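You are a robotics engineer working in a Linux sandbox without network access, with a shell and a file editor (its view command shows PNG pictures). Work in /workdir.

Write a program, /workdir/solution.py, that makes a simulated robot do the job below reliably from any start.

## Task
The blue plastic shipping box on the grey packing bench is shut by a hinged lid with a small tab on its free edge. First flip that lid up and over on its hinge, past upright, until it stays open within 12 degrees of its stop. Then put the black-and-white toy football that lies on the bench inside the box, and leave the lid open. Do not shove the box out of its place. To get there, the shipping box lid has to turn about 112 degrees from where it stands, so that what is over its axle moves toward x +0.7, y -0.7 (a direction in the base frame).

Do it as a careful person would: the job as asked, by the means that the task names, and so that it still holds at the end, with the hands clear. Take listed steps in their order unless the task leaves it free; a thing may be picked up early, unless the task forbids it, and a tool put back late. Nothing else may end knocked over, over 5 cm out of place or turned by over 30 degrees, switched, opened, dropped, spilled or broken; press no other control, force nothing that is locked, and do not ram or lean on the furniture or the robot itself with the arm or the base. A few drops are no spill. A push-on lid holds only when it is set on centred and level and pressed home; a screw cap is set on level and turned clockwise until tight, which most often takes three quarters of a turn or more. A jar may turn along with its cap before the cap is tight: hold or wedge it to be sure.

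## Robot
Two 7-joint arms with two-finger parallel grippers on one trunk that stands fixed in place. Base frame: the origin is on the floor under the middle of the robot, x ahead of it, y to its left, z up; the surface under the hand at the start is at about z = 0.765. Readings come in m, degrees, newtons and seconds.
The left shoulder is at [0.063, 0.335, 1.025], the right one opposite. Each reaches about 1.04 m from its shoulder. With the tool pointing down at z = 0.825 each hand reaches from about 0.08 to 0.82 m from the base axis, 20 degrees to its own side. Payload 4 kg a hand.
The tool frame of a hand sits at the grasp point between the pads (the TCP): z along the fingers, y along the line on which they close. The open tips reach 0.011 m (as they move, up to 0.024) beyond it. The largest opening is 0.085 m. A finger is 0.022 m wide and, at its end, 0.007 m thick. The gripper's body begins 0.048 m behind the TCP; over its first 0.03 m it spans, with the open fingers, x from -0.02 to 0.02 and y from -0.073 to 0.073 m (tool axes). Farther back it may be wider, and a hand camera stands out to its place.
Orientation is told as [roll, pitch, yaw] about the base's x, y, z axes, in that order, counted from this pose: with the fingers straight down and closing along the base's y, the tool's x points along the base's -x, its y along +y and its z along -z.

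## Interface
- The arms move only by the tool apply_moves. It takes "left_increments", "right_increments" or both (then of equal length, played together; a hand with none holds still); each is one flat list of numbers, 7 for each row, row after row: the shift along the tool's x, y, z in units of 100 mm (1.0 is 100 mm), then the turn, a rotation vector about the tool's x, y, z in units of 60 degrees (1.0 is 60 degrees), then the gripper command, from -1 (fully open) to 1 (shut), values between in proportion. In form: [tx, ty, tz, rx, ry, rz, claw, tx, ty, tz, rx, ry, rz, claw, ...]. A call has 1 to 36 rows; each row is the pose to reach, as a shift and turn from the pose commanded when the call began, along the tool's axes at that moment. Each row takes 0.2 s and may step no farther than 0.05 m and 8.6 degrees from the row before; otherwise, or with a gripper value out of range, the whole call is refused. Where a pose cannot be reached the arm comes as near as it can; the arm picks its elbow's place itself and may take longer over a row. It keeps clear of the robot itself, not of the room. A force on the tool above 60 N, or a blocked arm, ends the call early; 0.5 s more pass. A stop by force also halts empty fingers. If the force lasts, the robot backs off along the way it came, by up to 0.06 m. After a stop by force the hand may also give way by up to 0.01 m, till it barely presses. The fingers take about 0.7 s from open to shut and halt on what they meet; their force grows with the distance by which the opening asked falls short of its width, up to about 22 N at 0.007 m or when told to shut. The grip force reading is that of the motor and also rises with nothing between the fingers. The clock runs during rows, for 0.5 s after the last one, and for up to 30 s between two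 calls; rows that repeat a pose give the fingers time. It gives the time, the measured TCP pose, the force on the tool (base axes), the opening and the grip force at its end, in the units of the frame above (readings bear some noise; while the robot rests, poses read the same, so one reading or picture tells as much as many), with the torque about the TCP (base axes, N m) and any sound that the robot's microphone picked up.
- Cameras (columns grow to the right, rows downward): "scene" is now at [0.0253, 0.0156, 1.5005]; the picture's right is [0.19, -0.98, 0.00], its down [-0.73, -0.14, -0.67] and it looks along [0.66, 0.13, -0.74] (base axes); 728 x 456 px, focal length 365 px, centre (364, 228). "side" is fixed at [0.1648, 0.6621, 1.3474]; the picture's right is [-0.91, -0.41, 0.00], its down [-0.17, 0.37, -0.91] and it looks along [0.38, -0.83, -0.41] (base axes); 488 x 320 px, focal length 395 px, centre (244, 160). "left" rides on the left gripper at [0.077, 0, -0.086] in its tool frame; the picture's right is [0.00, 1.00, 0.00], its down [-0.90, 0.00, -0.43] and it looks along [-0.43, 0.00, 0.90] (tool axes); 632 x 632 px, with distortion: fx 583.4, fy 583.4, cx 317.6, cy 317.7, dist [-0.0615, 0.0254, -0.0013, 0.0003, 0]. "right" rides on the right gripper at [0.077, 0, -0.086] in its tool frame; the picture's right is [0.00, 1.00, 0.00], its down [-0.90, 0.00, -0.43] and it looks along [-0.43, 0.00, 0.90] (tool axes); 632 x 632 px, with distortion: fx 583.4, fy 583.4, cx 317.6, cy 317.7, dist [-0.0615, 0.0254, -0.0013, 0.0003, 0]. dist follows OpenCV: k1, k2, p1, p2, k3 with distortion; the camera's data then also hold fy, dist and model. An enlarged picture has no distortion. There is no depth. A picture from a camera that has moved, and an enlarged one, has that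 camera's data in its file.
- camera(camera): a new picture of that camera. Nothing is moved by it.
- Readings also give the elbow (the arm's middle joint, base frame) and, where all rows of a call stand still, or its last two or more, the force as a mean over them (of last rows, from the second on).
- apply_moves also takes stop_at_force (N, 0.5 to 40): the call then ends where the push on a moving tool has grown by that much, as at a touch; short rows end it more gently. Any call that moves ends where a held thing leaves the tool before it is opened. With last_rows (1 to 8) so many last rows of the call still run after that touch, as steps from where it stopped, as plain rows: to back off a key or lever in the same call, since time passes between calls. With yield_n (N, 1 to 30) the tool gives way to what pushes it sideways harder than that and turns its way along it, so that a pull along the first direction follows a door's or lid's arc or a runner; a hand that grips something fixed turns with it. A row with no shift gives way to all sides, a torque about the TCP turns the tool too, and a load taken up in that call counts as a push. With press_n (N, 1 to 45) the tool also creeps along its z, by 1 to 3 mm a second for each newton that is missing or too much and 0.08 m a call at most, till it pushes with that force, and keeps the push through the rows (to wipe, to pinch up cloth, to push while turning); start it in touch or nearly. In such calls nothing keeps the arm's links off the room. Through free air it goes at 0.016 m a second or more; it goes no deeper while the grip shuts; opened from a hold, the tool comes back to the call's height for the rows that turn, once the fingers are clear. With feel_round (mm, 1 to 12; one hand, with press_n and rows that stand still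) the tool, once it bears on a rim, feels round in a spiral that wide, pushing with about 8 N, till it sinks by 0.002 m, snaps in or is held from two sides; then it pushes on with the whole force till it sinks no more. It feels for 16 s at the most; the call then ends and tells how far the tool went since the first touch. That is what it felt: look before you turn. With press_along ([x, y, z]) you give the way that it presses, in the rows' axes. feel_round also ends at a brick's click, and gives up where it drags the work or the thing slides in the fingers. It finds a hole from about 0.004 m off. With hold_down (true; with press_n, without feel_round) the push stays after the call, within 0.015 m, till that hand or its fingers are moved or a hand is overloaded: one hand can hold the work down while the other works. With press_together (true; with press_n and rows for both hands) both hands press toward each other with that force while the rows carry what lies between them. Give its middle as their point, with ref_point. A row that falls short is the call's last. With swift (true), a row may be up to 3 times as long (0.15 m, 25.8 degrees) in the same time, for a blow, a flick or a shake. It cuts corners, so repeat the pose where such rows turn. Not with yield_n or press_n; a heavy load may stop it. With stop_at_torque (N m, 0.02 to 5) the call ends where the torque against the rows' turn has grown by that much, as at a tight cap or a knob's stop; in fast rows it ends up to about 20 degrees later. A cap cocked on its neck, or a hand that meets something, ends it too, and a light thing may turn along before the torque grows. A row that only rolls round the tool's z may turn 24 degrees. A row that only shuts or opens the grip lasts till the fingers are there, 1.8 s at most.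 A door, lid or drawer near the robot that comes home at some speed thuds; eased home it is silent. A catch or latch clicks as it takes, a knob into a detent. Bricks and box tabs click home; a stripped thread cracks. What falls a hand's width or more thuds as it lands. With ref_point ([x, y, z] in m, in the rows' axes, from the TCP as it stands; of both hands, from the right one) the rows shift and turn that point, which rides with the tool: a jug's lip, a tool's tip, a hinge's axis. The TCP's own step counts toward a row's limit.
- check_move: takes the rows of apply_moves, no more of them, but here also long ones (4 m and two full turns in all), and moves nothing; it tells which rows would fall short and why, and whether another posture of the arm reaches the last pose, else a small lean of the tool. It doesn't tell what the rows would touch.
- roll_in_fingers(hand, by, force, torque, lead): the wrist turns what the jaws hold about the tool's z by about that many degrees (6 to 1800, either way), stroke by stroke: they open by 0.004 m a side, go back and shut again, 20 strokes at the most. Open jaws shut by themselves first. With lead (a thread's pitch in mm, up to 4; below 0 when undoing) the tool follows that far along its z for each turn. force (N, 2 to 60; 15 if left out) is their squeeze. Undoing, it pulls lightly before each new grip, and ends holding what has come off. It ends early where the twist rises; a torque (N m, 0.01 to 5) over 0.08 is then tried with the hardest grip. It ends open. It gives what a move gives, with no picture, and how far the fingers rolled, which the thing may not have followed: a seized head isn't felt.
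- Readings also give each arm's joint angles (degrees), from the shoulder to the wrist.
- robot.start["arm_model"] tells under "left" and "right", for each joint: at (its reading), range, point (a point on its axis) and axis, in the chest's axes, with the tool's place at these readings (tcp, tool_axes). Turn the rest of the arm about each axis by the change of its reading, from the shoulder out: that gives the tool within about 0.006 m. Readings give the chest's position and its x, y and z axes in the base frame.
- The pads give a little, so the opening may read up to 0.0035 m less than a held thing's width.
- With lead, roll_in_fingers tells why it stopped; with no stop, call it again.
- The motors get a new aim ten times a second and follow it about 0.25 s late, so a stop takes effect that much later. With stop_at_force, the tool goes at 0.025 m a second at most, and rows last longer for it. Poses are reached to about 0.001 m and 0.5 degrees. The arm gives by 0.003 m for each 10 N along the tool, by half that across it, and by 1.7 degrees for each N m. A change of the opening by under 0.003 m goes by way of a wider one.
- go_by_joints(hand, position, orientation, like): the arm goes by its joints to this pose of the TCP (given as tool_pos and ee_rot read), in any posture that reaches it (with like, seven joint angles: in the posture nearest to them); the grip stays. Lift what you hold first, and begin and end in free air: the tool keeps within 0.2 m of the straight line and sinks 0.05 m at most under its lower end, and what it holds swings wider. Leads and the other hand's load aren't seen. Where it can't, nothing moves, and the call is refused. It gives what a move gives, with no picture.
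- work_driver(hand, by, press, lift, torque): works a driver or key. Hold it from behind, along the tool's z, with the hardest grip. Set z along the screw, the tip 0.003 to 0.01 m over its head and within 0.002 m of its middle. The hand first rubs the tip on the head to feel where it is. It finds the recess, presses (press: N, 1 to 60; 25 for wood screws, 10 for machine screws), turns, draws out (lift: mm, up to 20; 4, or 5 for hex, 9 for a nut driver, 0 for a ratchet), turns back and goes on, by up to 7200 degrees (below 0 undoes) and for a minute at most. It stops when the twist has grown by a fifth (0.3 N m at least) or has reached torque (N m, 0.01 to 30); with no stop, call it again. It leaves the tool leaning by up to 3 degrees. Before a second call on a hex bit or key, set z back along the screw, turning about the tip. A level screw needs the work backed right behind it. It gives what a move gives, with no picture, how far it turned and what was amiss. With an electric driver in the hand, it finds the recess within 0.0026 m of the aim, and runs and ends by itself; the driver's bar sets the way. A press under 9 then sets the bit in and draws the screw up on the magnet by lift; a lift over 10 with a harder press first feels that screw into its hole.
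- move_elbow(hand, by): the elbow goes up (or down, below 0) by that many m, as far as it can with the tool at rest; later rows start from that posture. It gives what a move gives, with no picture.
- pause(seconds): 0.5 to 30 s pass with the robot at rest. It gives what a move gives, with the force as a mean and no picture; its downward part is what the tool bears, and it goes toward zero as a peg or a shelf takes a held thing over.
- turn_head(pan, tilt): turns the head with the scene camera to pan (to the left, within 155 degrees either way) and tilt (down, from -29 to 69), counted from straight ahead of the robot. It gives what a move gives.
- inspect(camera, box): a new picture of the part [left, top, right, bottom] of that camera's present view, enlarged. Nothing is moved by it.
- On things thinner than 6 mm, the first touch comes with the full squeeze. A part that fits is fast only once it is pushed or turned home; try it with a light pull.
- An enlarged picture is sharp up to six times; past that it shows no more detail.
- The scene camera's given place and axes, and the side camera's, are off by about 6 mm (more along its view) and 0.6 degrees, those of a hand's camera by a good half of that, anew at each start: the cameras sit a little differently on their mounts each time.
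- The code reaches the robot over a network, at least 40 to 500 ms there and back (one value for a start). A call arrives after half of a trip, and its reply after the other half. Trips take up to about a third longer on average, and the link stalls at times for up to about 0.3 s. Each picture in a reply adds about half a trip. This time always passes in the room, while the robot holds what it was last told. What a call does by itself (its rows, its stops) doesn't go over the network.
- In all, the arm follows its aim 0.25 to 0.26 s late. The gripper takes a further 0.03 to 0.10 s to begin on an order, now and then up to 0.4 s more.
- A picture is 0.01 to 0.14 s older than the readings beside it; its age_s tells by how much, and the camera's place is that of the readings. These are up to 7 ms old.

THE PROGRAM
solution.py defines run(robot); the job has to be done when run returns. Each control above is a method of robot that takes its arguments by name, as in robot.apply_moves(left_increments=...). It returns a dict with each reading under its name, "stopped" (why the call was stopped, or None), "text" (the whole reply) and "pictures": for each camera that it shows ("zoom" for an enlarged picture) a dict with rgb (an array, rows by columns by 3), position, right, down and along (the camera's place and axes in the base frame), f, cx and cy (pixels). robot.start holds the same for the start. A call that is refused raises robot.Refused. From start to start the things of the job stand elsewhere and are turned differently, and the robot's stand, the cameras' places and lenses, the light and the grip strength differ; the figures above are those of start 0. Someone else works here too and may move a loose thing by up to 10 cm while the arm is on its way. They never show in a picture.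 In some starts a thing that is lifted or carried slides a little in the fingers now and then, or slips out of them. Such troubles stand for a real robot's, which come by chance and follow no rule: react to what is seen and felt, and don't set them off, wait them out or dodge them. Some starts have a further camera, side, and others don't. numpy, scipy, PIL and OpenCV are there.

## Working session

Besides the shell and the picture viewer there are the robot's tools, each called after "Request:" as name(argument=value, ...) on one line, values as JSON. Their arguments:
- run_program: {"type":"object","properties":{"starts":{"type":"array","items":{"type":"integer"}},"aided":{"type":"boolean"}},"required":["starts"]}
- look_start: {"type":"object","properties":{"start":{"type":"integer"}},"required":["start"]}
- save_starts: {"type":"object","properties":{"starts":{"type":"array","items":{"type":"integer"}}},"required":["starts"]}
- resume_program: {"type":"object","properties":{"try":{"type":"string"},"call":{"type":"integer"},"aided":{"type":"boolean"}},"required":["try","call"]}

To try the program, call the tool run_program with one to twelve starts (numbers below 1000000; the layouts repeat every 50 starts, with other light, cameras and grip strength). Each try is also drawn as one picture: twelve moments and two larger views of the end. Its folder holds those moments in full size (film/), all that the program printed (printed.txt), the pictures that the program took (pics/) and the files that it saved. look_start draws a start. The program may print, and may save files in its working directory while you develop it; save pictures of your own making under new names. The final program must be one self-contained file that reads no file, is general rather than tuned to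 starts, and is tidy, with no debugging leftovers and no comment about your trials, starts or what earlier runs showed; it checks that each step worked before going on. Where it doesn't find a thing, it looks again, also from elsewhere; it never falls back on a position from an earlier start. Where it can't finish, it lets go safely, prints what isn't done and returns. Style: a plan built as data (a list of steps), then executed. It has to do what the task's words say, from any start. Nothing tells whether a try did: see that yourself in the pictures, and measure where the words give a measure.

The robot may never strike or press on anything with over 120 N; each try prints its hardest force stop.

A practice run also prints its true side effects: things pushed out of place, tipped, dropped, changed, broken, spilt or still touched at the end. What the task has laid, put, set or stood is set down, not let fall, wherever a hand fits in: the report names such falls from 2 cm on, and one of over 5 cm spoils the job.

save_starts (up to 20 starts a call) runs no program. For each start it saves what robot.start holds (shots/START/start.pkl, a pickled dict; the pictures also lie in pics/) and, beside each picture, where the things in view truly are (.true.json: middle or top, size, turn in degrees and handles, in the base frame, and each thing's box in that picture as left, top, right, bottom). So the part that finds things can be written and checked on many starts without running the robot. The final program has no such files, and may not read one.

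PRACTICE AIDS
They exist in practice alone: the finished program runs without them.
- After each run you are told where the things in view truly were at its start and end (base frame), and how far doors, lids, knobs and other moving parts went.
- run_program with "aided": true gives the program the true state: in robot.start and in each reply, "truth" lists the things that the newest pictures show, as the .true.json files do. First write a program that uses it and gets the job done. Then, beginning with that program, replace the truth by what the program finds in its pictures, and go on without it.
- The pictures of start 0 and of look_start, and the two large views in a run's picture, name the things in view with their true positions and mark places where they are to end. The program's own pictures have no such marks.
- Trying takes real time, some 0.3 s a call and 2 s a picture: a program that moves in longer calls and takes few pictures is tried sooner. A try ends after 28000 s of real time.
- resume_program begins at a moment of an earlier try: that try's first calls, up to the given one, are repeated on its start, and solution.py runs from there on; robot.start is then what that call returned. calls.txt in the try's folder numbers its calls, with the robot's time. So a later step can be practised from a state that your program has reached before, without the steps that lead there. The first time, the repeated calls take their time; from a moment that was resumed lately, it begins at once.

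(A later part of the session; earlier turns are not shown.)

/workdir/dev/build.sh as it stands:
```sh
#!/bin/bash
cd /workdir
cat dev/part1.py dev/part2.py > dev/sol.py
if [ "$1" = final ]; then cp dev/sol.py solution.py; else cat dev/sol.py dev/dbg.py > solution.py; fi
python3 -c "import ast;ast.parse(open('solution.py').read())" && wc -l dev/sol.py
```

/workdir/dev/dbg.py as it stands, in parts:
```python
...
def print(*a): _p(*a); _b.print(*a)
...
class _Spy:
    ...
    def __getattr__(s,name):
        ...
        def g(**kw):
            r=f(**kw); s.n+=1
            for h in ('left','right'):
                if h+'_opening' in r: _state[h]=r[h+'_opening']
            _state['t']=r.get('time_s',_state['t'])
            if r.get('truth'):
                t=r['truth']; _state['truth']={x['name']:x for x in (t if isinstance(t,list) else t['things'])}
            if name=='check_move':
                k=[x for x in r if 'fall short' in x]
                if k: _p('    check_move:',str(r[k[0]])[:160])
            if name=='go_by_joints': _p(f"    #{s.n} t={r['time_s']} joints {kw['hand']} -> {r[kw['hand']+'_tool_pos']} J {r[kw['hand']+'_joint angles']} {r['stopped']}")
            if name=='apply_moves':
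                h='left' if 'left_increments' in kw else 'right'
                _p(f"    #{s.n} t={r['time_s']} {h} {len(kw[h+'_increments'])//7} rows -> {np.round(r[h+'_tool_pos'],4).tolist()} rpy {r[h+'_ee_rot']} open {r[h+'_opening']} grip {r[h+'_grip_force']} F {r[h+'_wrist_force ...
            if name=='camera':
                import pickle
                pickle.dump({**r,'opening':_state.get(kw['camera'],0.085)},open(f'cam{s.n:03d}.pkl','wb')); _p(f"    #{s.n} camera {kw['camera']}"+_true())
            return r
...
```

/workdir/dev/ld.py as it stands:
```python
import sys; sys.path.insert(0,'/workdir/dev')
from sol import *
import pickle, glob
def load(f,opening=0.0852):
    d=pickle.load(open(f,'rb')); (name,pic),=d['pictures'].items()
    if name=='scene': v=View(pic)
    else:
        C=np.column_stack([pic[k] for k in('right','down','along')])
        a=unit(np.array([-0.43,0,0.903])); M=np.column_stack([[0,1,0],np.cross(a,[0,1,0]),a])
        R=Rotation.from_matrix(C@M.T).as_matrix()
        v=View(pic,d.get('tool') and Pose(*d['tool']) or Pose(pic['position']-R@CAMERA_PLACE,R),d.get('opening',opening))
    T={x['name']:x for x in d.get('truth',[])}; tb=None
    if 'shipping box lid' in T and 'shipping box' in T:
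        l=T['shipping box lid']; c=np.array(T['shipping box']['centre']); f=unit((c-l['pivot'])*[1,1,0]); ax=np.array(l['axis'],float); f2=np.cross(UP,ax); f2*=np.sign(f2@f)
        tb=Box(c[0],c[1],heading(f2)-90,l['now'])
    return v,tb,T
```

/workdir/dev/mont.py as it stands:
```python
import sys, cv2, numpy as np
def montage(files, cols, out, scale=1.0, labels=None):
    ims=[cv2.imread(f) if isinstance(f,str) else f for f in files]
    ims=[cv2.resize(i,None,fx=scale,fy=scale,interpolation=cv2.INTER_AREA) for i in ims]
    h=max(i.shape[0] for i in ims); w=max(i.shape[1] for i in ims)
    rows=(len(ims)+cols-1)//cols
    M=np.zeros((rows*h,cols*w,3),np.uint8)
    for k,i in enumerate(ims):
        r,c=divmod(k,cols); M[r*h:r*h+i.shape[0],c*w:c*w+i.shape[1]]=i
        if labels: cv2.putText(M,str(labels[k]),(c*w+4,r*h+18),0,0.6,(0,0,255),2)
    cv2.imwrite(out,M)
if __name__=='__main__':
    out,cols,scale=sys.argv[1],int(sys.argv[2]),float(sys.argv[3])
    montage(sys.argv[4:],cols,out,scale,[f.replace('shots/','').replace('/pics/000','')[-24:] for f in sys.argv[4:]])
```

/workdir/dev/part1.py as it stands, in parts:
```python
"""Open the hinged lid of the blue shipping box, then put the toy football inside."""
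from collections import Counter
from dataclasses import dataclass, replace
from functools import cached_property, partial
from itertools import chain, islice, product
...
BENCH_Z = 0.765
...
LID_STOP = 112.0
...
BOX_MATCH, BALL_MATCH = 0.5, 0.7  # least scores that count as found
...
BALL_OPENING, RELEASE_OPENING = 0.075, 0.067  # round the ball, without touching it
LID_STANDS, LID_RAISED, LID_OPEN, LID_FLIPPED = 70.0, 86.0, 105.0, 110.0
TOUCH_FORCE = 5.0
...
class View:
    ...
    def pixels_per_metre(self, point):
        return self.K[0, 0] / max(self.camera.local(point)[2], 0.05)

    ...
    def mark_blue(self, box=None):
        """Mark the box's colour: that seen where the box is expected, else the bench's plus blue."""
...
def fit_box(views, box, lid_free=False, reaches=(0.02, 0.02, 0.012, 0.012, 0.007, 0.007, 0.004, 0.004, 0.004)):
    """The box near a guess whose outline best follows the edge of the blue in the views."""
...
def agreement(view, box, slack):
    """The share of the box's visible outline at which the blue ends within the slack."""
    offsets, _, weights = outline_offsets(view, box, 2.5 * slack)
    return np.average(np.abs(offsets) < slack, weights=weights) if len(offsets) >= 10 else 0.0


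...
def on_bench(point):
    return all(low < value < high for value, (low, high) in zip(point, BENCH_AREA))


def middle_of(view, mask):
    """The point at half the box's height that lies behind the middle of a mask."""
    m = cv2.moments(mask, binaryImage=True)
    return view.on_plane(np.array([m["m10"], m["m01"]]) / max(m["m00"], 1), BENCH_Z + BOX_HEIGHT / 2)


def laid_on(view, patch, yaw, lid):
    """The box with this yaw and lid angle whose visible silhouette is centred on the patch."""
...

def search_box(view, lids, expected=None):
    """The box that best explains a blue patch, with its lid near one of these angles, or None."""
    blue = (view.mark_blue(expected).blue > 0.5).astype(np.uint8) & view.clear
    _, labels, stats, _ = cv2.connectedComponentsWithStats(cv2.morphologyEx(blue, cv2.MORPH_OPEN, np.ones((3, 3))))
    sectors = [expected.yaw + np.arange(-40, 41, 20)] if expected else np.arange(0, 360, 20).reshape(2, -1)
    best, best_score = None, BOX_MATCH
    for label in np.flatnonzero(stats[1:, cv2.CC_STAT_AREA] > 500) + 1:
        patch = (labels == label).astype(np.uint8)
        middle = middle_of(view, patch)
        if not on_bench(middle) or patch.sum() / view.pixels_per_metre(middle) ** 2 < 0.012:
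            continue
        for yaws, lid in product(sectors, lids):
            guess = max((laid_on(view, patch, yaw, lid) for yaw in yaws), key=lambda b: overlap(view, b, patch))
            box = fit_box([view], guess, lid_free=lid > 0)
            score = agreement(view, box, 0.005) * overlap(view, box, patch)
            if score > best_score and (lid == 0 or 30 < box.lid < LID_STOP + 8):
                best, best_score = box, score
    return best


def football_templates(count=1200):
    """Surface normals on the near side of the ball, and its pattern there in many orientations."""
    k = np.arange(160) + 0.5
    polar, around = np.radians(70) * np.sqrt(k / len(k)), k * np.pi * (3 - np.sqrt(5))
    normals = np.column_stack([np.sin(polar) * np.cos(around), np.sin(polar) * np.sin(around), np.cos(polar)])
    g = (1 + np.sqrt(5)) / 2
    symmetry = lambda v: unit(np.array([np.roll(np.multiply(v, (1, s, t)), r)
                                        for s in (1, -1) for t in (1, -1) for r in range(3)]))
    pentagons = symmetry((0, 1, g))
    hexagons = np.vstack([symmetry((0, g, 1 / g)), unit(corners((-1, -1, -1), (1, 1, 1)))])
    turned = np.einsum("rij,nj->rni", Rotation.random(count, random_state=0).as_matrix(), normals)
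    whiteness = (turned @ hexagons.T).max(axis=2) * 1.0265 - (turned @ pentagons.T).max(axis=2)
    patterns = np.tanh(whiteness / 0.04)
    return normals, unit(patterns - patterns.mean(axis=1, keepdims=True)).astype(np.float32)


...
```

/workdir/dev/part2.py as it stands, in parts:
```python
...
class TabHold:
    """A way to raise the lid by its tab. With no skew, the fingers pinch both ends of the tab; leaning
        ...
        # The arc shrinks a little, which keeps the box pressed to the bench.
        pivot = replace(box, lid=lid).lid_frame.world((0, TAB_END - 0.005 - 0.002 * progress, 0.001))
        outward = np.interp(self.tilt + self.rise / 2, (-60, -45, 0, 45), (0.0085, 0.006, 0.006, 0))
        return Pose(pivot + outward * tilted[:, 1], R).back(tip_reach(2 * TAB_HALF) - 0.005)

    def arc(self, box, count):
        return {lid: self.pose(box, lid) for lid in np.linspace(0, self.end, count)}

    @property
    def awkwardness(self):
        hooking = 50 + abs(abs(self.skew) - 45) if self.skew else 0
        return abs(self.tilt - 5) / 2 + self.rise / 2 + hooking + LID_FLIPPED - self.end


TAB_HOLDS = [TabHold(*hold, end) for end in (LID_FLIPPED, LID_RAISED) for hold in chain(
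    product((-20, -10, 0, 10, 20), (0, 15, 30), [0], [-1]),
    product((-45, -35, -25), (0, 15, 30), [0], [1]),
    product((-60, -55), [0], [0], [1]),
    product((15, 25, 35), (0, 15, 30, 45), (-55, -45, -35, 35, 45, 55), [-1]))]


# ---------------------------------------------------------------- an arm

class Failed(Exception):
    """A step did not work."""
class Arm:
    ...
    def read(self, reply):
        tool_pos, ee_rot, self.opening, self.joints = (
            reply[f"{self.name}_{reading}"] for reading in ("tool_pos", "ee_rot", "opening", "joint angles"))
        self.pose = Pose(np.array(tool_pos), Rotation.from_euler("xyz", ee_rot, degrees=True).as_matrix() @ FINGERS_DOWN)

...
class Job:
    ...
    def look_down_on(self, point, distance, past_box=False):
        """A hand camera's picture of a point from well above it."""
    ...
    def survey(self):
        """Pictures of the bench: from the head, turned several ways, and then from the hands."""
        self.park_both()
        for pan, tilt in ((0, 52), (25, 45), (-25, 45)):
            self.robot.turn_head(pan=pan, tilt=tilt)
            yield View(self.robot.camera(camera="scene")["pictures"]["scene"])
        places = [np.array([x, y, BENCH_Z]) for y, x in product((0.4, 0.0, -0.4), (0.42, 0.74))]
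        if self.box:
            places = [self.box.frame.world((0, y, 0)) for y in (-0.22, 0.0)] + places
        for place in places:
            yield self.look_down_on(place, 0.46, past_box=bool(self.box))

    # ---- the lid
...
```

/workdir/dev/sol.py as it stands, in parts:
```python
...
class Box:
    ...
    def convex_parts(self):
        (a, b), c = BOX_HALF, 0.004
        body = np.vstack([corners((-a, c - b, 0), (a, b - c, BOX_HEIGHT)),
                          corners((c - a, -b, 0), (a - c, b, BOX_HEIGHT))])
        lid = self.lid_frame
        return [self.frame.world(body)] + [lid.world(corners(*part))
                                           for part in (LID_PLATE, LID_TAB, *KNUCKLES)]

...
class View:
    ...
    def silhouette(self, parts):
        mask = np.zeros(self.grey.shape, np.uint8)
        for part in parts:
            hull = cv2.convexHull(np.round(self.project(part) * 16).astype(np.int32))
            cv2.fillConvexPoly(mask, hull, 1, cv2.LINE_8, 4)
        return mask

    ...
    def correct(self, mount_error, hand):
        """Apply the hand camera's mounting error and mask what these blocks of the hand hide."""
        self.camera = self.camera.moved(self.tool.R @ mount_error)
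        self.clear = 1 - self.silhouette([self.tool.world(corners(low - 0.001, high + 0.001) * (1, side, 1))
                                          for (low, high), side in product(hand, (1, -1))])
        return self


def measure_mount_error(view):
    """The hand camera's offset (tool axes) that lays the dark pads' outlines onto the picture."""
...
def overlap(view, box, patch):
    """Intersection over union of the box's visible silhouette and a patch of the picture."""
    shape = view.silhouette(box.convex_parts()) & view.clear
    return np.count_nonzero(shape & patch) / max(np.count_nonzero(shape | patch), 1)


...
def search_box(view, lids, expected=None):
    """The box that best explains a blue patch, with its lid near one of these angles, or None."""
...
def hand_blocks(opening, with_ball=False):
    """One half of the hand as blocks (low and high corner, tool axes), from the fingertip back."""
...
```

```bash
cd /workdir; grep -o "held thing.*" runs/014_start14/calls.txt | head -2; sed -n 17,18p runs/014_start14/calls.txt | cut -c1-400; cd dev; cat > t14.py <<'E'
from ld import *
import sol, sys
from mont import montage
ims=[]
for f in sys.argv[1:]:
    v,tb,T=load(f); e,c=measure_mount_error(v); v.correct(e,hand_blocks(v.opening)[:-4]); print(f,e.round(4),round(c,2),tb)
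    _a=sol.agreement
    def ag(view,box,slack):
        r=_a(view,box,slack); print('   ',np.round([box.x,box.y,box.yaw,box.lid],3),round(r,2),round(overlap(view,box,(view.blue>0.5).astype(np.uint8)&view.clear),2)); return r
    sol.agreement=ag
    b=search_box(v,(0,80,105),Box(0.4676,0.1905,-136.1,110)); sol.agreement=_a
    im=v.rgb.astype(np.uint8)[...,::-1].copy(); cs,_=cv2.findContours(v.silhouette(tb.convex_parts()),cv2.RETR_LIST,1); cv2.drawContours(im,cs,-1,(0,0,255),1)
    ims+=[im,cv2.cvtColor((255*v.blue*v.clear).astype(np.uint8),cv2.COLOR_GRAY2BGR)]
montage(ims,4,'m1.png',0.5)
E
python3 t14.py ../runs/014_start1/cam024.pkl ../runs/014_start1/cam027.pkl
```

```text
17 50.2 s apply_moves
18 52.1 s apply_moves
../runs/014_start1/cam024.pkl [-0.0023  0.      0.0005] 0.66 Box(x=np.float64(0.463), y=np.float64(0.198), yaw=np.float64(-136.2188752351313), lid=107.8)
    [   0.406    0.256 -136.789    0.   ] 0.28 0.45
    [   0.46     0.2   -135.699   97.396] 0.68 0.85
    [   0.46     0.185 -146.19   111.036] 0.28 0.8
    [   0.356    0.337 -150.596    0.   ] 0.57 0.44
    [   0.355    0.339 -150.385   80.912] 0.47 0.43
    [   0.353    0.341 -150.406  106.476] 0.48 0.43
../runs/014_start1/cam027.pkl [-0.0023  0.      0.0005] 0.66 Box(x=np.float64(0.463), y=np.float64(0.198), yaw=np.float64(-136.2188752351313), lid=107.8)
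    [   0.356    0.336 -150.637    0.   ] 0.57 0.44
    [   0.455    0.206 -135.99   102.741] 0.91 0.93
    [   0.461    0.199 -135.968  107.435] 0.99 0.97
```

View /workdir/dev/m1.png

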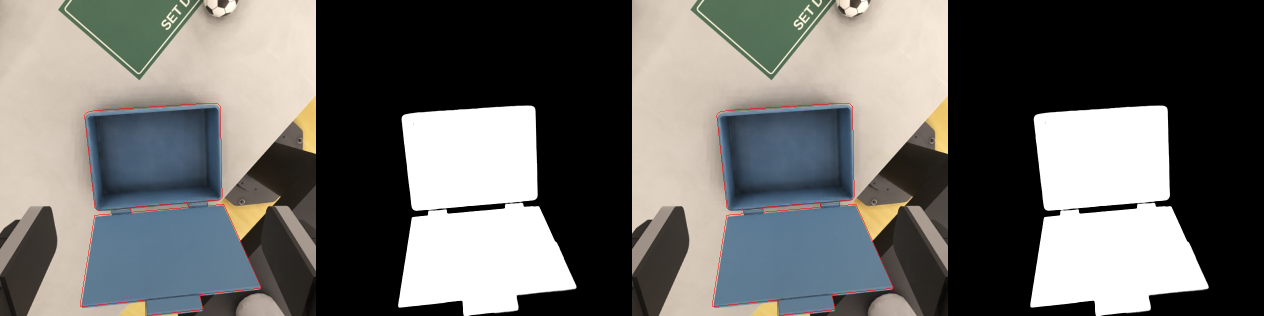

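```bash
cd /workdir; python3 - <<'E'
s=open('dev/part1.py').read()
def rep(a,b,n=1):
    global s
    assert s.count(a)>=1,a
    s=s.replace(a,b)
old=s[s.index("def search_box"):s.index("def football_templates")]
rep(old,'''def blue_patches(view):
    """The blue patches that lie on the bench and are large enough to be the box."""
    blue = cv2.morphologyEx((view.blue > 0.5).astype(np.uint8) & view.clear, cv2.MORPH_OPEN, np.ones((3, 3)))
    hinge_gap = round(0.007 * view.K[0, 0] / (view.camera.p[2] - BENCH_Z))
    _, labels, stats, _ = cv2.connectedComponentsWithStats(cv2.dilate(blue, np.ones((hinge_gap, hinge_gap))))
    for label in np.flatnonzero(stats[1:, cv2.CC_STAT_AREA] > 500) + 1:
        patch = blue & (labels == label)
        middle = middle_of(view, patch)
        if on_bench(middle) and patch.sum() / view.pixels_per_metre(middle) ** 2 > 0.012:
            yield patch


def search_box(view, lids, expected=None):
    """The box that best explains a blue patch, with its lid near one of these angles, or None."""
    sectors = [expected.yaw + np.arange(-40, 41, 20)] if expected else np.arange(0, 360, 20).reshape(2, -1)
    best, best_score = None, BOX_MATCH
    for patch in blue_patches(view.mark_blue(expected)):
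        guesses = [max((laid_on(view, patch, yaw, lid) for yaw in yaws), key=lambda box: overlap(view, box, patch))
                   for yaws, lid in product(sectors, lids)]
        for guess in guesses + ([expected] if expected else []):
            box = fit_box([view], guess, lid_free=guess.lid > 0)
            score = agreement(view, box, 0.005) * overlap(view, box, patch)
            if score > best_score and (guess.lid == 0 or 30 < box.lid < LID_STOP + 8):
                best, best_score = box, score
    return best and fit_box([view], best, lid_free=best.lid > 0)


''')
rep("LID_FLIPPED = 70.0, 86.0, 105.0, 110.0","LID_FLIPPED = 70.0, 86.0, 105.0, 111.0")
open('dev/part1.py','w').write(s)
s=open('dev/part2.py').read()
old=s[s.index("    @property\n    def awkwardness"):s.index("# ---------------------------------------------------------------- an arm")]
rep(old,'''    @property
    def awkwardness(self):
        if self.skew:
            return self.tilt / 2 + self.rise / 2 + abs(abs(self.skew) - 45) + 50 + LID_FLIPPED - self.end
        return abs(self.tilt - 5) / 2 + self.rise / 2 + 2 * (self.end - LID_RAISED)


# A pinched tab drags the box once the lid is upright, so it is let go there where a push can do the rest.
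TAB_HOLDS = [TabHold(*hold) for hold in chain(
    product((-20, -10, 0, 10, 20), (0, 15, 30), [0], [-1], [LID_RAISED]),
    product((-45, -35, -25), (0, 15, 30), [0], [1], [LID_RAISED]),
    product((-60, -55), [0], [0], [1], [LID_FLIPPED]),
    product((15, 25, 35), (0, 15, 30, 45), (-55, -45, -35, 35, 45, 55), [-1], (LID_RAISED, LID_FLIPPED)))]


''')
open('dev/part2.py','w').write(s)
s=open('dev/dbg.py').read()
rep("('STOP '+str(r['stopped']))","('\\n      STOP '+str(r['stopped']))")
open('dev/dbg.py','w').write(s)
E
dev/build.sh; cd dev; python3 t14.py ../runs/014_start1/cam024.pkl; cat t_scene.py | head -30; cat t6.py | head -30
```

```text
1008 dev/sol.py
../runs/014_start1/cam024.pkl [-0.0023  0.      0.0005] 0.66 Box(x=np.float64(0.463), y=np.float64(0.198), yaw=np.float64(-136.2188752351313), lid=107.8)
    [   0.356    0.336 -150.591    0.   ] 0.58 0.44
    [   0.455    0.206 -135.972  102.87 ] 0.92 0.93
    [   0.461    0.199 -135.964  107.432] 0.99 0.97
    [   0.461    0.199 -135.955  107.439] 0.99 0.97
import sys; sys.path.insert(0,'dev')
from part1 import *; from lay import *
import time
for s,L in layouts().items():
    d=pickle.load(open(f'shots/{s}/start.pkl','rb'))
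    tb=Box(L['c'][0],L['c'][1],np.degrees(np.arctan2(L['f'][1],L['f'][0]))-90,0)
    v=View(d['pictures']['scene']); t=time.time(); F=search_box(v); t1=time.time()-t
    p,sc=find_ball(v,BENCH_AREA,BENCH_Z+BALL_RADIUS)
    print(s,f'{t1:.1f}s',[(round(float(a),2),int(u),int((b.x-tb.x)*1000),int((b.y-tb.y)*1000),int((b.yaw-tb.yaw+180)%360-180)) for a,u,b in F[:3]],'ball',np.round((p-L['ball'])*1000)[:2],round(sc,2),f'{time.time()-t-t1:.1f}s')
import sys; sys.path.insert(0,'dev')
from part1 import *; from lay import *
import time
def tool_of(d,h): return Pose(np.array(d[h+'_tool_pos']),Rotation.from_euler('xyz',d[h+'_ee_rot'],degrees=True).as_matrix()@FINGERS_DOWN)
for s,L in layouts().items():
    d=pickle.load(open(f'shots/{s}/start.pkl','rb'))
    tb=Box(L['c'][0],L['c'][1],np.degrees(np.arctan2(L['f'][1],L['f'][0]))-90,0)
    line=f'{s:2d}'
    for cam in ('scene','left'):
        if cam=='scene': v=View(d['pictures'][cam]); ex=None
        else: v=View(d['pictures'][cam],tool_of(d,cam),d[cam+'_opening']); v.correct(measure_mount_error(v)[0]); ex=Box(tb.x+0.06,tb.y-0.05,tb.yaw+5,0)
        t=time.time(); b=search_box(v,ex); t=time.time()-t
        if b is None: line+=f' | {cam} None'+' '*36
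        else: line+=f' | {cam} {1000*(b.x-tb.x):4.0f} {1000*(b.y-tb.y):4.0f} {(b.yaw-tb.yaw+180)%360-180:6.1f} lid {b.lid:4.0f} a {agreement(v,b,0.005):.2f} o {overlap(v,b,(v.blue>0.5).astype(np.uint8)&v.clear):.2f} {t:.1f}s'
    print(line)
```

```bash
cd /workdir; python3 - <<'E'
s=open('dev/part2.py').read()
def rep(a,b,n=1):
    global s
    assert s.count(a)>=1,a
    s=s.replace(a,b)
rep('''            yield self.look_down_on(place, 0.46, past_box=bool(self.box))
''','''            with suppress(Failed):
                yield self.look_down_on(place, 0.46, past_box=bool(self.box))
''')
open('dev/part2.py','w').write(s)
s=open('dev/part1.py').read()
rep("from collections import Counter\n","from collections import Counter\nfrom contextlib import suppress\n")
open('dev/part1.py','w').write(s)
E
dev/build.sh; cat dev/summ.py | head -30
```

```text
1010 dev/sol.py
import pickle, json, glob, sys, numpy as np, os
for s in sorted(int(x) for x in os.listdir('shots')):
    d=pickle.load(open(f'shots/{s}/start.pkl','rb'))
    T={}
    seen={}
    for f in glob.glob(f'shots/{s}/pics/*.true.json'):
        for t in json.load(open(f))['things']:
            T[t['name']]=t; seen.setdefault(t['name'],[]).append(f.split('_')[-1][:2])
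    b=T.get('shipping box');l=T.get('shipping box lid');f=T.get('toy football')
    print(s,list(T) if len(T)!=3 else '', 'box',b['centre'],b['size'],b['yaw'],b['foot_top_z'],'| lid',l['handles'],l['pivot'],l['axis'],l['now'],l['shut_open'],'| ball',f and (f['centre'],f['size'][0]), seen.get('toy football'))
    print('     L',d['left_tool_pos'],d['left_ee_rot'],'R',d['right_tool_pos'],d['right_ee_rot'],d['head pan, tilt'],d['chest position'],list(d['pictures']))
```

Request:
run_program(starts=[1,2,3,5,6,7,9,11,12,14,15,16], aided=true)

```text
start 1: the program ran to its end; ended at 136 s after 65 calls; force stops 0; side effects: none; picture: runs/015_start1/film.png
truly, at the start (base frame, m): shipping box lid middle [0.47, 0.187, 0.853], turned to -0.0 degrees (shut 0.0, open 112.0); toy football middle [0.541, -0.059, 0.792], turned 28.0 degrees; shipping box middle [0.468, 0.189, 0.807], turned 44.0 degrees
truly, at the end (base frame, m): shipping box lid middle [0.388, 0.275, 0.927], turned to 112.0 degrees (shut 0.0, open 112.0); toy football middle [0.474, 0.189, 0.796], turned 19.0 degrees; shipping box middle [0.465, 0.195, 0.807], turned 44.0 degrees; biscuit box middle [0.536, 0.64, 0.82], turned -84.0 degrees
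truly, parts that move: shipping box lid turns from 0 (shut) to 112 (open) degrees: -0 at the start, -0 to 112 on the way, 112 at the end; start button slides from 0 (shut) to 5 (open) mm: -0 at the start, -0 to -0 on the way, -0 at the end; stop button slides from 0 (shut) to 5 (open) mm: -0 at the start, -0 to -0 on the way, -0 at the end; main switch turns from 0 (shut) to 90 (open) degrees: 90 at the start, 90 to 90 on the way, 90 at the end; jog button slides from 0 (shut) to 5 (open) mm: -0 at the start, -0 to -0 on the way, -0 at the end; lane selector turns from -60 (shut) to 60 (open) degrees: -60 at the start, -60 to -60 on the way, -60 at the end; reset button slides from 0 (shut) to 5 (open) mm: -0 at the start, -0 to -0 on the way, -0 at the end
Done: the lid is open and the football lies in the box.

start 2: the program ran to its end; ended at 133 s after 65 calls; force stops 0; side effects: none; picture: runs/015_start2/film.png
truly, at the start (base frame, m): shipping box lid middle [0.635, 0.087, 0.853], turned to -0.0 degrees (shut 0.0, open 112.0); toy football middle [0.453, -0.32, 0.792], turned 153.0 degrees; shipping box middle [0.635, 0.09, 0.807], turned -4.0 degrees
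truly, at the end (base frame, m): shipping box lid middle [0.641, 0.204, 0.927], turned to 112.0 degrees (shut 0.0, open 112.0); toy football middle [0.631, 0.078, 0.796], turned 114.0 degrees; shipping box middle [0.634, 0.093, 0.807], turned -4.0 degrees
truly, parts that move: shipping box lid turns from 0 (shut) to 112 (open) degrees: -0 at the start, -0 to 112 on the way, 112 at the end; start button slides from 0 (shut) to 5 (open) mm: -0 at the start, -0 to -0 on the way, -0 at the end; stop button slides from 0 (shut) to 5 (open) mm: -0 at the start, -0 to -0 on the way, -0 at the end
Done: the lid is open and the football lies in the box.

start 3: the program ran to its end; ended at 206 s after 100 calls; force stops 0; side effects: none; picture: runs/015_start3/film.png
truly, at the start (base frame, m): shipping box lid middle [0.592, 0.398, 0.853], turned to -0.0 degrees (shut 0.0, open 112.0); toy football middle [0.37, 0.063, 0.792], turned -147.0 degrees; shipping box middle [0.594, 0.396, 0.807], turned -145.0 degrees
truly, at the end (base frame, m): shipping box lid middle [0.604, 0.29, 0.929], turned to 109.0 degrees (shut 0.0, open 112.0); toy football middle [0.527, 0.404, 0.796], turned -156.0 degrees; shipping box middle [0.544, 0.379, 0.807], turned -146.0 degrees; biscuit box middle [0.62, 0.728, 0.82], turned -84.0 degrees
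truly, parts that move: shipping box lid turns from 0 (shut) to 112 (open) degrees: -0 at the start, -0 to 109 on the way, 109 at the end
Could not take hold of the tab: the box has been moved.
Could not grasp the football: the football has been moved.
Could not grasp the football: the football has been moved.
Done: the lid is open and the football lies in the box.

start 5: the program ran to its end; ended at 147 s after 74 calls; force stops 0; side effects: none; picture: runs/015_start5/film.png
truly, at the start (base frame, m): shipping box lid middle [0.581, 0.114, 0.853], turned to -0.0 degrees (shut 0.0, open 112.0); toy football middle [0.788, -0.158, 0.792], turned 158.0 degrees; shipping box middle [0.58, 0.117, 0.807], turned 22.0 degrees
truly, at the end (base frame, m): shipping box lid middle [0.493, 0.191, 0.927], turned to 112.0 degrees (shut 0.0, open 112.0); toy football middle [0.535, 0.076, 0.796], turned 123.0 degrees; shipping box middle [0.532, 0.088, 0.807], turned 21.0 degrees
truly, parts that move: shipping box lid turns from 0 (shut) to 112 (open) degrees: -0 at the start, -0 to 112 on the way, 112 at the end; start button slides from 0 (shut) to 5 (open) mm: -0 at the start, -0 to -0 on the way, -0 at the end; stop button slides from 0 (shut) to 5 (open) mm: -0 at the start, -0 to -0 on the way, -0 at the end; main switch turns from 0 (shut) to 90 (open) degrees: 90 at the start, 90 to 90 on the way, 90 at the end; jog button slides from 0 (shut) to 5 (open) mm: -0 at the start, -0 to -0 on the way, -0 at the end; lane selector turns from -60 (shut) to 60 (open) degrees: -60 at the start, -60 to -60 on the way, -60 at the end; reset button slides from 0 (shut) to 5 (open) mm: -0 at the start, -0 to -0 on the way, -0 at the end; direction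 selector turns from -45 (shut) to 45 (open) degrees: 45 at the start, 45 to 45 on the way, 45 at the end
Could not take hold of the tab: the box has been moved.
Done: the lid is open and the football lies in the box.

start 6: the program ran to its end; ended at 129 s after 67 calls; force stops 0; side effects: none; picture: runs/015_start6/film.png
truly, at the start (base frame, m): shipping box lid middle [0.521, 0.154, 0.853], turned to -0.0 degrees (shut 0.0, open 112.0); toy football middle [0.791, -0.072, 0.792], turned 79.0 degrees; shipping box middle [0.521, 0.157, 0.807], turned 4.0 degrees
truly, at the end (base frame, m): shipping box lid middle [0.514, 0.262, 0.927], turned to 112.0 degrees (shut 0.0, open 112.0); toy football middle [0.528, 0.122, 0.796], turned 22.0 degrees; shipping box middle [0.524, 0.152, 0.807], turned 5.0 degrees
truly, parts that move: shipping box lid turns from 0 (shut) to 112 (open) degrees: -0 at the start, -0 to 112 on the way, 112 at the end; start button slides from 0 (shut) to 5 (open) mm: -0 at the start, -0 to -0 on the way, -0 at the end; main switch turns from 0 (shut) to 90 (open) degrees: 90 at the start, 90 to 90 on the way, 90 at the end; stop button slides from 0 (shut) to 5 (open) mm: -0 at the start, -0 to -0 on the way, -0 at the end; jog button slides from 0 (shut) to 5 (open) mm: -0 at the start, -0 to -0 on the way, -0 at the end; lane selector turns from -60 (shut) to 60 (open) degrees: -60 at the start, -60 to -60 on the way, -60 at the end; reset button slides from 0 (shut) to 5 (open) mm: -0 at the start, -0 to -0 on the way, -0 at the end
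Could not raise the lid: the lid did not come along.
Done: the lid is open and the football lies in the box.

start 7: the program ran to its end; ended at 164 s after 84 calls; force stops 0; side effects: none; picture: runs/015_start7/film.png
truly, at the start (base frame, m): shipping box lid middle [0.501, 0.08, 0.853], turned to -0.0 degrees (shut 0.0, open 112.0); toy football middle [0.688, -0.381, 0.792], turned -16.0 degrees; shipping box middle [0.503, 0.082, 0.807], turned -52.0 degrees
truly, at the end (base frame, m): shipping box lid middle [0.596, 0.154, 0.927], turned to 112.0 degrees (shut 0.0, open 112.0); toy football middle [0.487, 0.063, 0.796], turned 31.0 degrees; shipping box middle [0.508, 0.085, 0.807], turned -52.0 degrees
truly, parts that move: shipping box lid turns from 0 (shut) to 112 (open) degrees: -0 at the start, -0 to 112 on the way, 112 at the end; stop button slides from 0 (shut) to 5 (open) mm: -0 at the start, -0 to -0 on the way, -0 at the end; jog button slides from 0 (shut) to 5 (open) mm: -0 at the start, -0 to -0 on the way, -0 at the end; start button slides from 0 (shut) to 5 (open) mm: -0 at the start, -0 to -0 on the way, -0 at the end; reset button slides from 0 (shut) to 5 (open) mm: -0 at the start, -0 to -0 on the way, -0 at the end; lane selector turns from -60 (shut) to 60 (open) degrees: -60 at the start, -60 to -60 on the way, -60 at the end; main switch turns from 0 (shut) to 90 (open) degrees: 90 at the start, 90 to 90 on the way, 90 at the end; emergency stop knob slides from 0 (shut) to 13 (open) mm: 0 at the start, 0 to 0 on the way, 0 at the end
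Could not see the lid stay open: the check after it failed.
Done: the lid is open and the football lies in the box.

start 9: the program ran to its end; ended at 158 s after 74 calls; force stops 0; side effects: none; picture: runs/015_start9/film.png
truly, at the start (base frame, m): shipping box lid middle [0.693, 0.233, 0.853], turned to -0.0 degrees (shut 0.0, open 112.0); toy football middle [0.588, 0.024, 0.792], turned -153.0 degrees; shipping box middle [0.695, 0.231, 0.807], turned -136.0 degrees
truly, at the end (base frame, m): shipping box lid middle [0.771, 0.209, 0.927], turned to 112.0 degrees (shut 0.0, open 112.0); toy football middle [0.673, 0.309, 0.796], turned -167.0 degrees; shipping box middle [0.693, 0.288, 0.807], turned -135.0 degrees
truly, parts that move: shipping box lid turns from 0 (shut) to 112 (open) degrees: -0 at the start, -0 to 112 on the way, 112 at the end; start button slides from 0 (shut) to 5 (open) mm: -0 at the start, -0 to -0 on the way, -0 at the end
Could not take hold of the tab: the box has been moved.
Done: the lid is open and the football lies in the box.

start 11: the program ran to its end; ended at 152 s after 58 calls; force stops 0; side effects: none; picture: runs/015_start11/film.png
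truly, at the start (base frame, m): shipping box lid middle [0.405, -0.094, 0.853], turned to -0.0 degrees (shut 0.0, open 112.0); toy football middle [0.683, -0.284, 0.792], turned 3.0 degrees; shipping box middle [0.408, -0.094, 0.807], turned -92.0 degrees
truly, at the end (base frame, m): shipping box lid middle [0.475, -0.095, 0.933], turned to 81.8 degrees (shut 0.0, open 112.0); toy football middle [0.683, -0.284, 0.792], turned 3.0 degrees; shipping box middle [0.406, -0.093, 0.807], turned -92.0 degrees
truly, parts that move: shipping box lid turns from 0 (shut) to 112 (open) degrees: -0 at the start, -0 to 81.8 on the way, 81.8 at the end; start button slides from 0 (shut) to 5 (open) mm: -0 at the start, -0 to -0 on the way, -0 at the end; stop button slides from 0 (shut) to 5 (open) mm: -0 at the start, -0 to -0 on the way, -0 at the end
Could not raise the lid: the lid did not come along.
Could not measure the box: the box is not where it was.
Could not measure the box: the box is not where it was.
Could not measure the box: the box is not where it was.
Could not measure the box: the box is not where it was.
Could not measure the box: the box is not where it was.
Could not measure the box: the box is not where it was.
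Not done: measure the box, take hold of the tab, raise the lid, see the lid stand, push the lid to its stop, see the lid stay open, find a way into the box, find the football, grasp the football, carry the football to the box, set the football down, see the lid still open, see the football lie inside, take the hands away.

start 12: the program ran to its end; ended at 139 s after 70 calls; force stops 0; side effects: none; picture: runs/015_start12/film.png
truly, at the start (base frame, m): shipping box lid middle [0.66, 0.137, 0.853], turned to -0.0 degrees (shut 0.0, open 112.0); toy football middle [0.459, 0.269, 0.792], turned 141.0 degrees; shipping box middle [0.659, 0.14, 0.807], turned 30.0 degrees
truly, at the end (base frame, m): shipping box lid middle [0.604, 0.241, 0.927], turned to 112.0 degrees (shut 0.0, open 112.0); toy football middle [0.666, 0.134, 0.796], turned 87.0 degrees; shipping box middle [0.66, 0.146, 0.807], turned 31.0 degrees
truly, parts that move: shipping box lid turns from 0 (shut) to 112 (open) degrees: -0 at the start, -0 to 112 on the way, 112 at the end; start button slides from 0 (shut) to 5 (open) mm: -0 at the start, -0 to -0 on the way, -0 at the end; main switch turns from 0 (shut) to 90 (open) degrees: 90 at the start, 90 to 90 on the way, 90 at the end
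Could not see the lid stand: the hand was stopped on its way to a place to look from.
Done: the lid is open and the football lies in the box.

start 14: the program ran to its end; ended at 150 s after 65 calls; force stops 0; side effects: none; picture: runs/015_start14/film.png
truly, at the start (base frame, m): shipping box lid middle [0.721, 0.094, 0.853], turned to -0.0 degrees (shut 0.0, open 112.0); toy football middle [0.55, -0.154, 0.792], turned 121.0 degrees; shipping box middle [0.724, 0.094, 0.807], turned -96.0 degrees
truly, at the end (base frame, m): shipping box lid middle [0.838, 0.082, 0.927], turned to 112.0 degrees (shut 0.0, open 112.0); toy football middle [0.714, 0.09, 0.796], turned 161.0 degrees; shipping box middle [0.727, 0.091, 0.807], turned -95.0 degrees
truly, parts that move: shipping box lid turns from 0 (shut) to 112 (open) degrees: -0 at the start, -0 to 112 on the way, 112 at the end; start button slides from 0 (shut) to 5 (open) mm: -0 at the start, -0 to -0 on the way, -0 at the end; main switch turns from 0 (shut) to 90 (open) degrees: 90 at the start, 90 to 90 on the way, 90 at the end; stop button slides from 0 (shut) to 5 (open) mm: -0 at the start, -0 to -0 on the way, -0 at the end; jog button slides from 0 (shut) to 5 (open) mm: -0 at the start, -0 to -0 on the way, -0 at the end; reset button slides from 0 (shut) to 5 (open) mm: -0 at the start, -0 to -0 on the way, -0 at the end; lane selector turns from -60 (shut) to 60 (open) degrees: -60 at the start, -60 to -60 on the way, -60 at the end
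Done: the lid is open and the football lies in the box.

start 15: the program ran to its end; ended at 158 s after 76 calls; force stops 0; side effects: none; picture: runs/015_start15/film.png
truly, at the start (base frame, m): shipping box lid middle [0.594, 0.034, 0.853], turned to -0.0 degrees (shut 0.0, open 112.0); toy football middle [0.517, -0.427, 0.792], turned -74.0 degrees; shipping box middle [0.594, 0.037, 0.807], turned -4.0 degrees
truly, at the end (base frame, m): shipping box lid middle [0.53, 0.098, 0.927], turned to 112.0 degrees (shut 0.0, open 112.0); toy football middle [0.521, -0.047, 0.796], turned -151.0 degrees; shipping box middle [0.524, -0.013, 0.807], turned -3.0 degrees
truly, parts that move: shipping box lid turns from 0 (shut) to 112 (open) degrees: -0 at the start, -0 to 112 on the way, 112 at the end; start button slides from 0 (shut) to 5 (open) mm: -0 at the start, -0 to -0 on the way, -0 at the end; stop button slides from 0 (shut) to 5 (open) mm: -0 at the start, -0 to -0 on the way, -0 at the end; main switch turns from 0 (shut) to 90 (open) degrees: 90 at the start, 90 to 90 on the way, 90 at the end; jog button slides from 0 (shut) to 5 (open) mm: -0 at the start, -0 to -0 on the way, -0 at the end; lane selector turns from -60 (shut) to 60 (open) degrees: -60 at the start, -60 to -60 on the way, -60 at the end; reset button slides from 0 (shut) to 5 (open) mm: -0 at the start, -0 to -0 on the way, -0 at the end; front clamp lever turns from -25 (shut) to 25 (open) degrees: -25 at the start, -25 to -25 on the way, -25 at the end
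Could not take hold of the tab: the box has been moved.
Done: the lid is open and the football lies in the box.

start 16: the program ran to its end; ended at 136 s after 74 calls; force stops 0; side effects: none; picture: runs/015_start16/film.png
truly, at the start (base frame, m): shipping box lid middle [0.66, 0.063, 0.853], turned to -0.0 degrees (shut 0.0, open 112.0); toy football middle [0.524, -0.316, 0.792], turned -49.0 degrees; shipping box middle [0.663, 0.062, 0.807], turned -108.0 degrees
truly, at the end (base frame, m): shipping box lid middle [0.726, 0.083, 0.927], turned to 112.0 degrees (shut 0.0, open 112.0); toy football middle [0.593, 0.13, 0.796], turned -14.0 degrees; shipping box middle [0.621, 0.118, 0.807], turned -108.0 degrees
truly, parts that move: shipping box lid turns from 0 (shut) to 112 (open) degrees: -0 at the start, -0 to 112 on the way, 112 at the end; start button slides from 0 (shut) to 5 (open) mm: -0 at the start, -0 to -0 on the way, -0 at the end; stop button slides from 0 (shut) to 5 (open) mm: -0 at the start, -0 to -0 on the way, -0 at the end; jog button slides from 0 (shut) to 5 (open) mm: -0 at the start, -0 to -0 on the way, -0 at the end; reset button slides from 0 (shut) to 5 (open) mm: -0 at the start, -0 to -0 on the way, -0 at the end; main switch turns from 0 (shut) to 90 (open) degrees: 90 at the start, 90 to 90 on the way, 90 at the end; lane selector turns from -60 (shut) to 60 (open) degrees: -60 at the start, -60 to -60 on the way, -60 at the end; emergency stop knob slides from 0 (shut) to 13 (open) mm: 0 at the start, 0 to 0 on the way, 0 at the end
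Could not take hold of the tab: the box has been moved.
Done: the lid is open and the football lies in the box.
```

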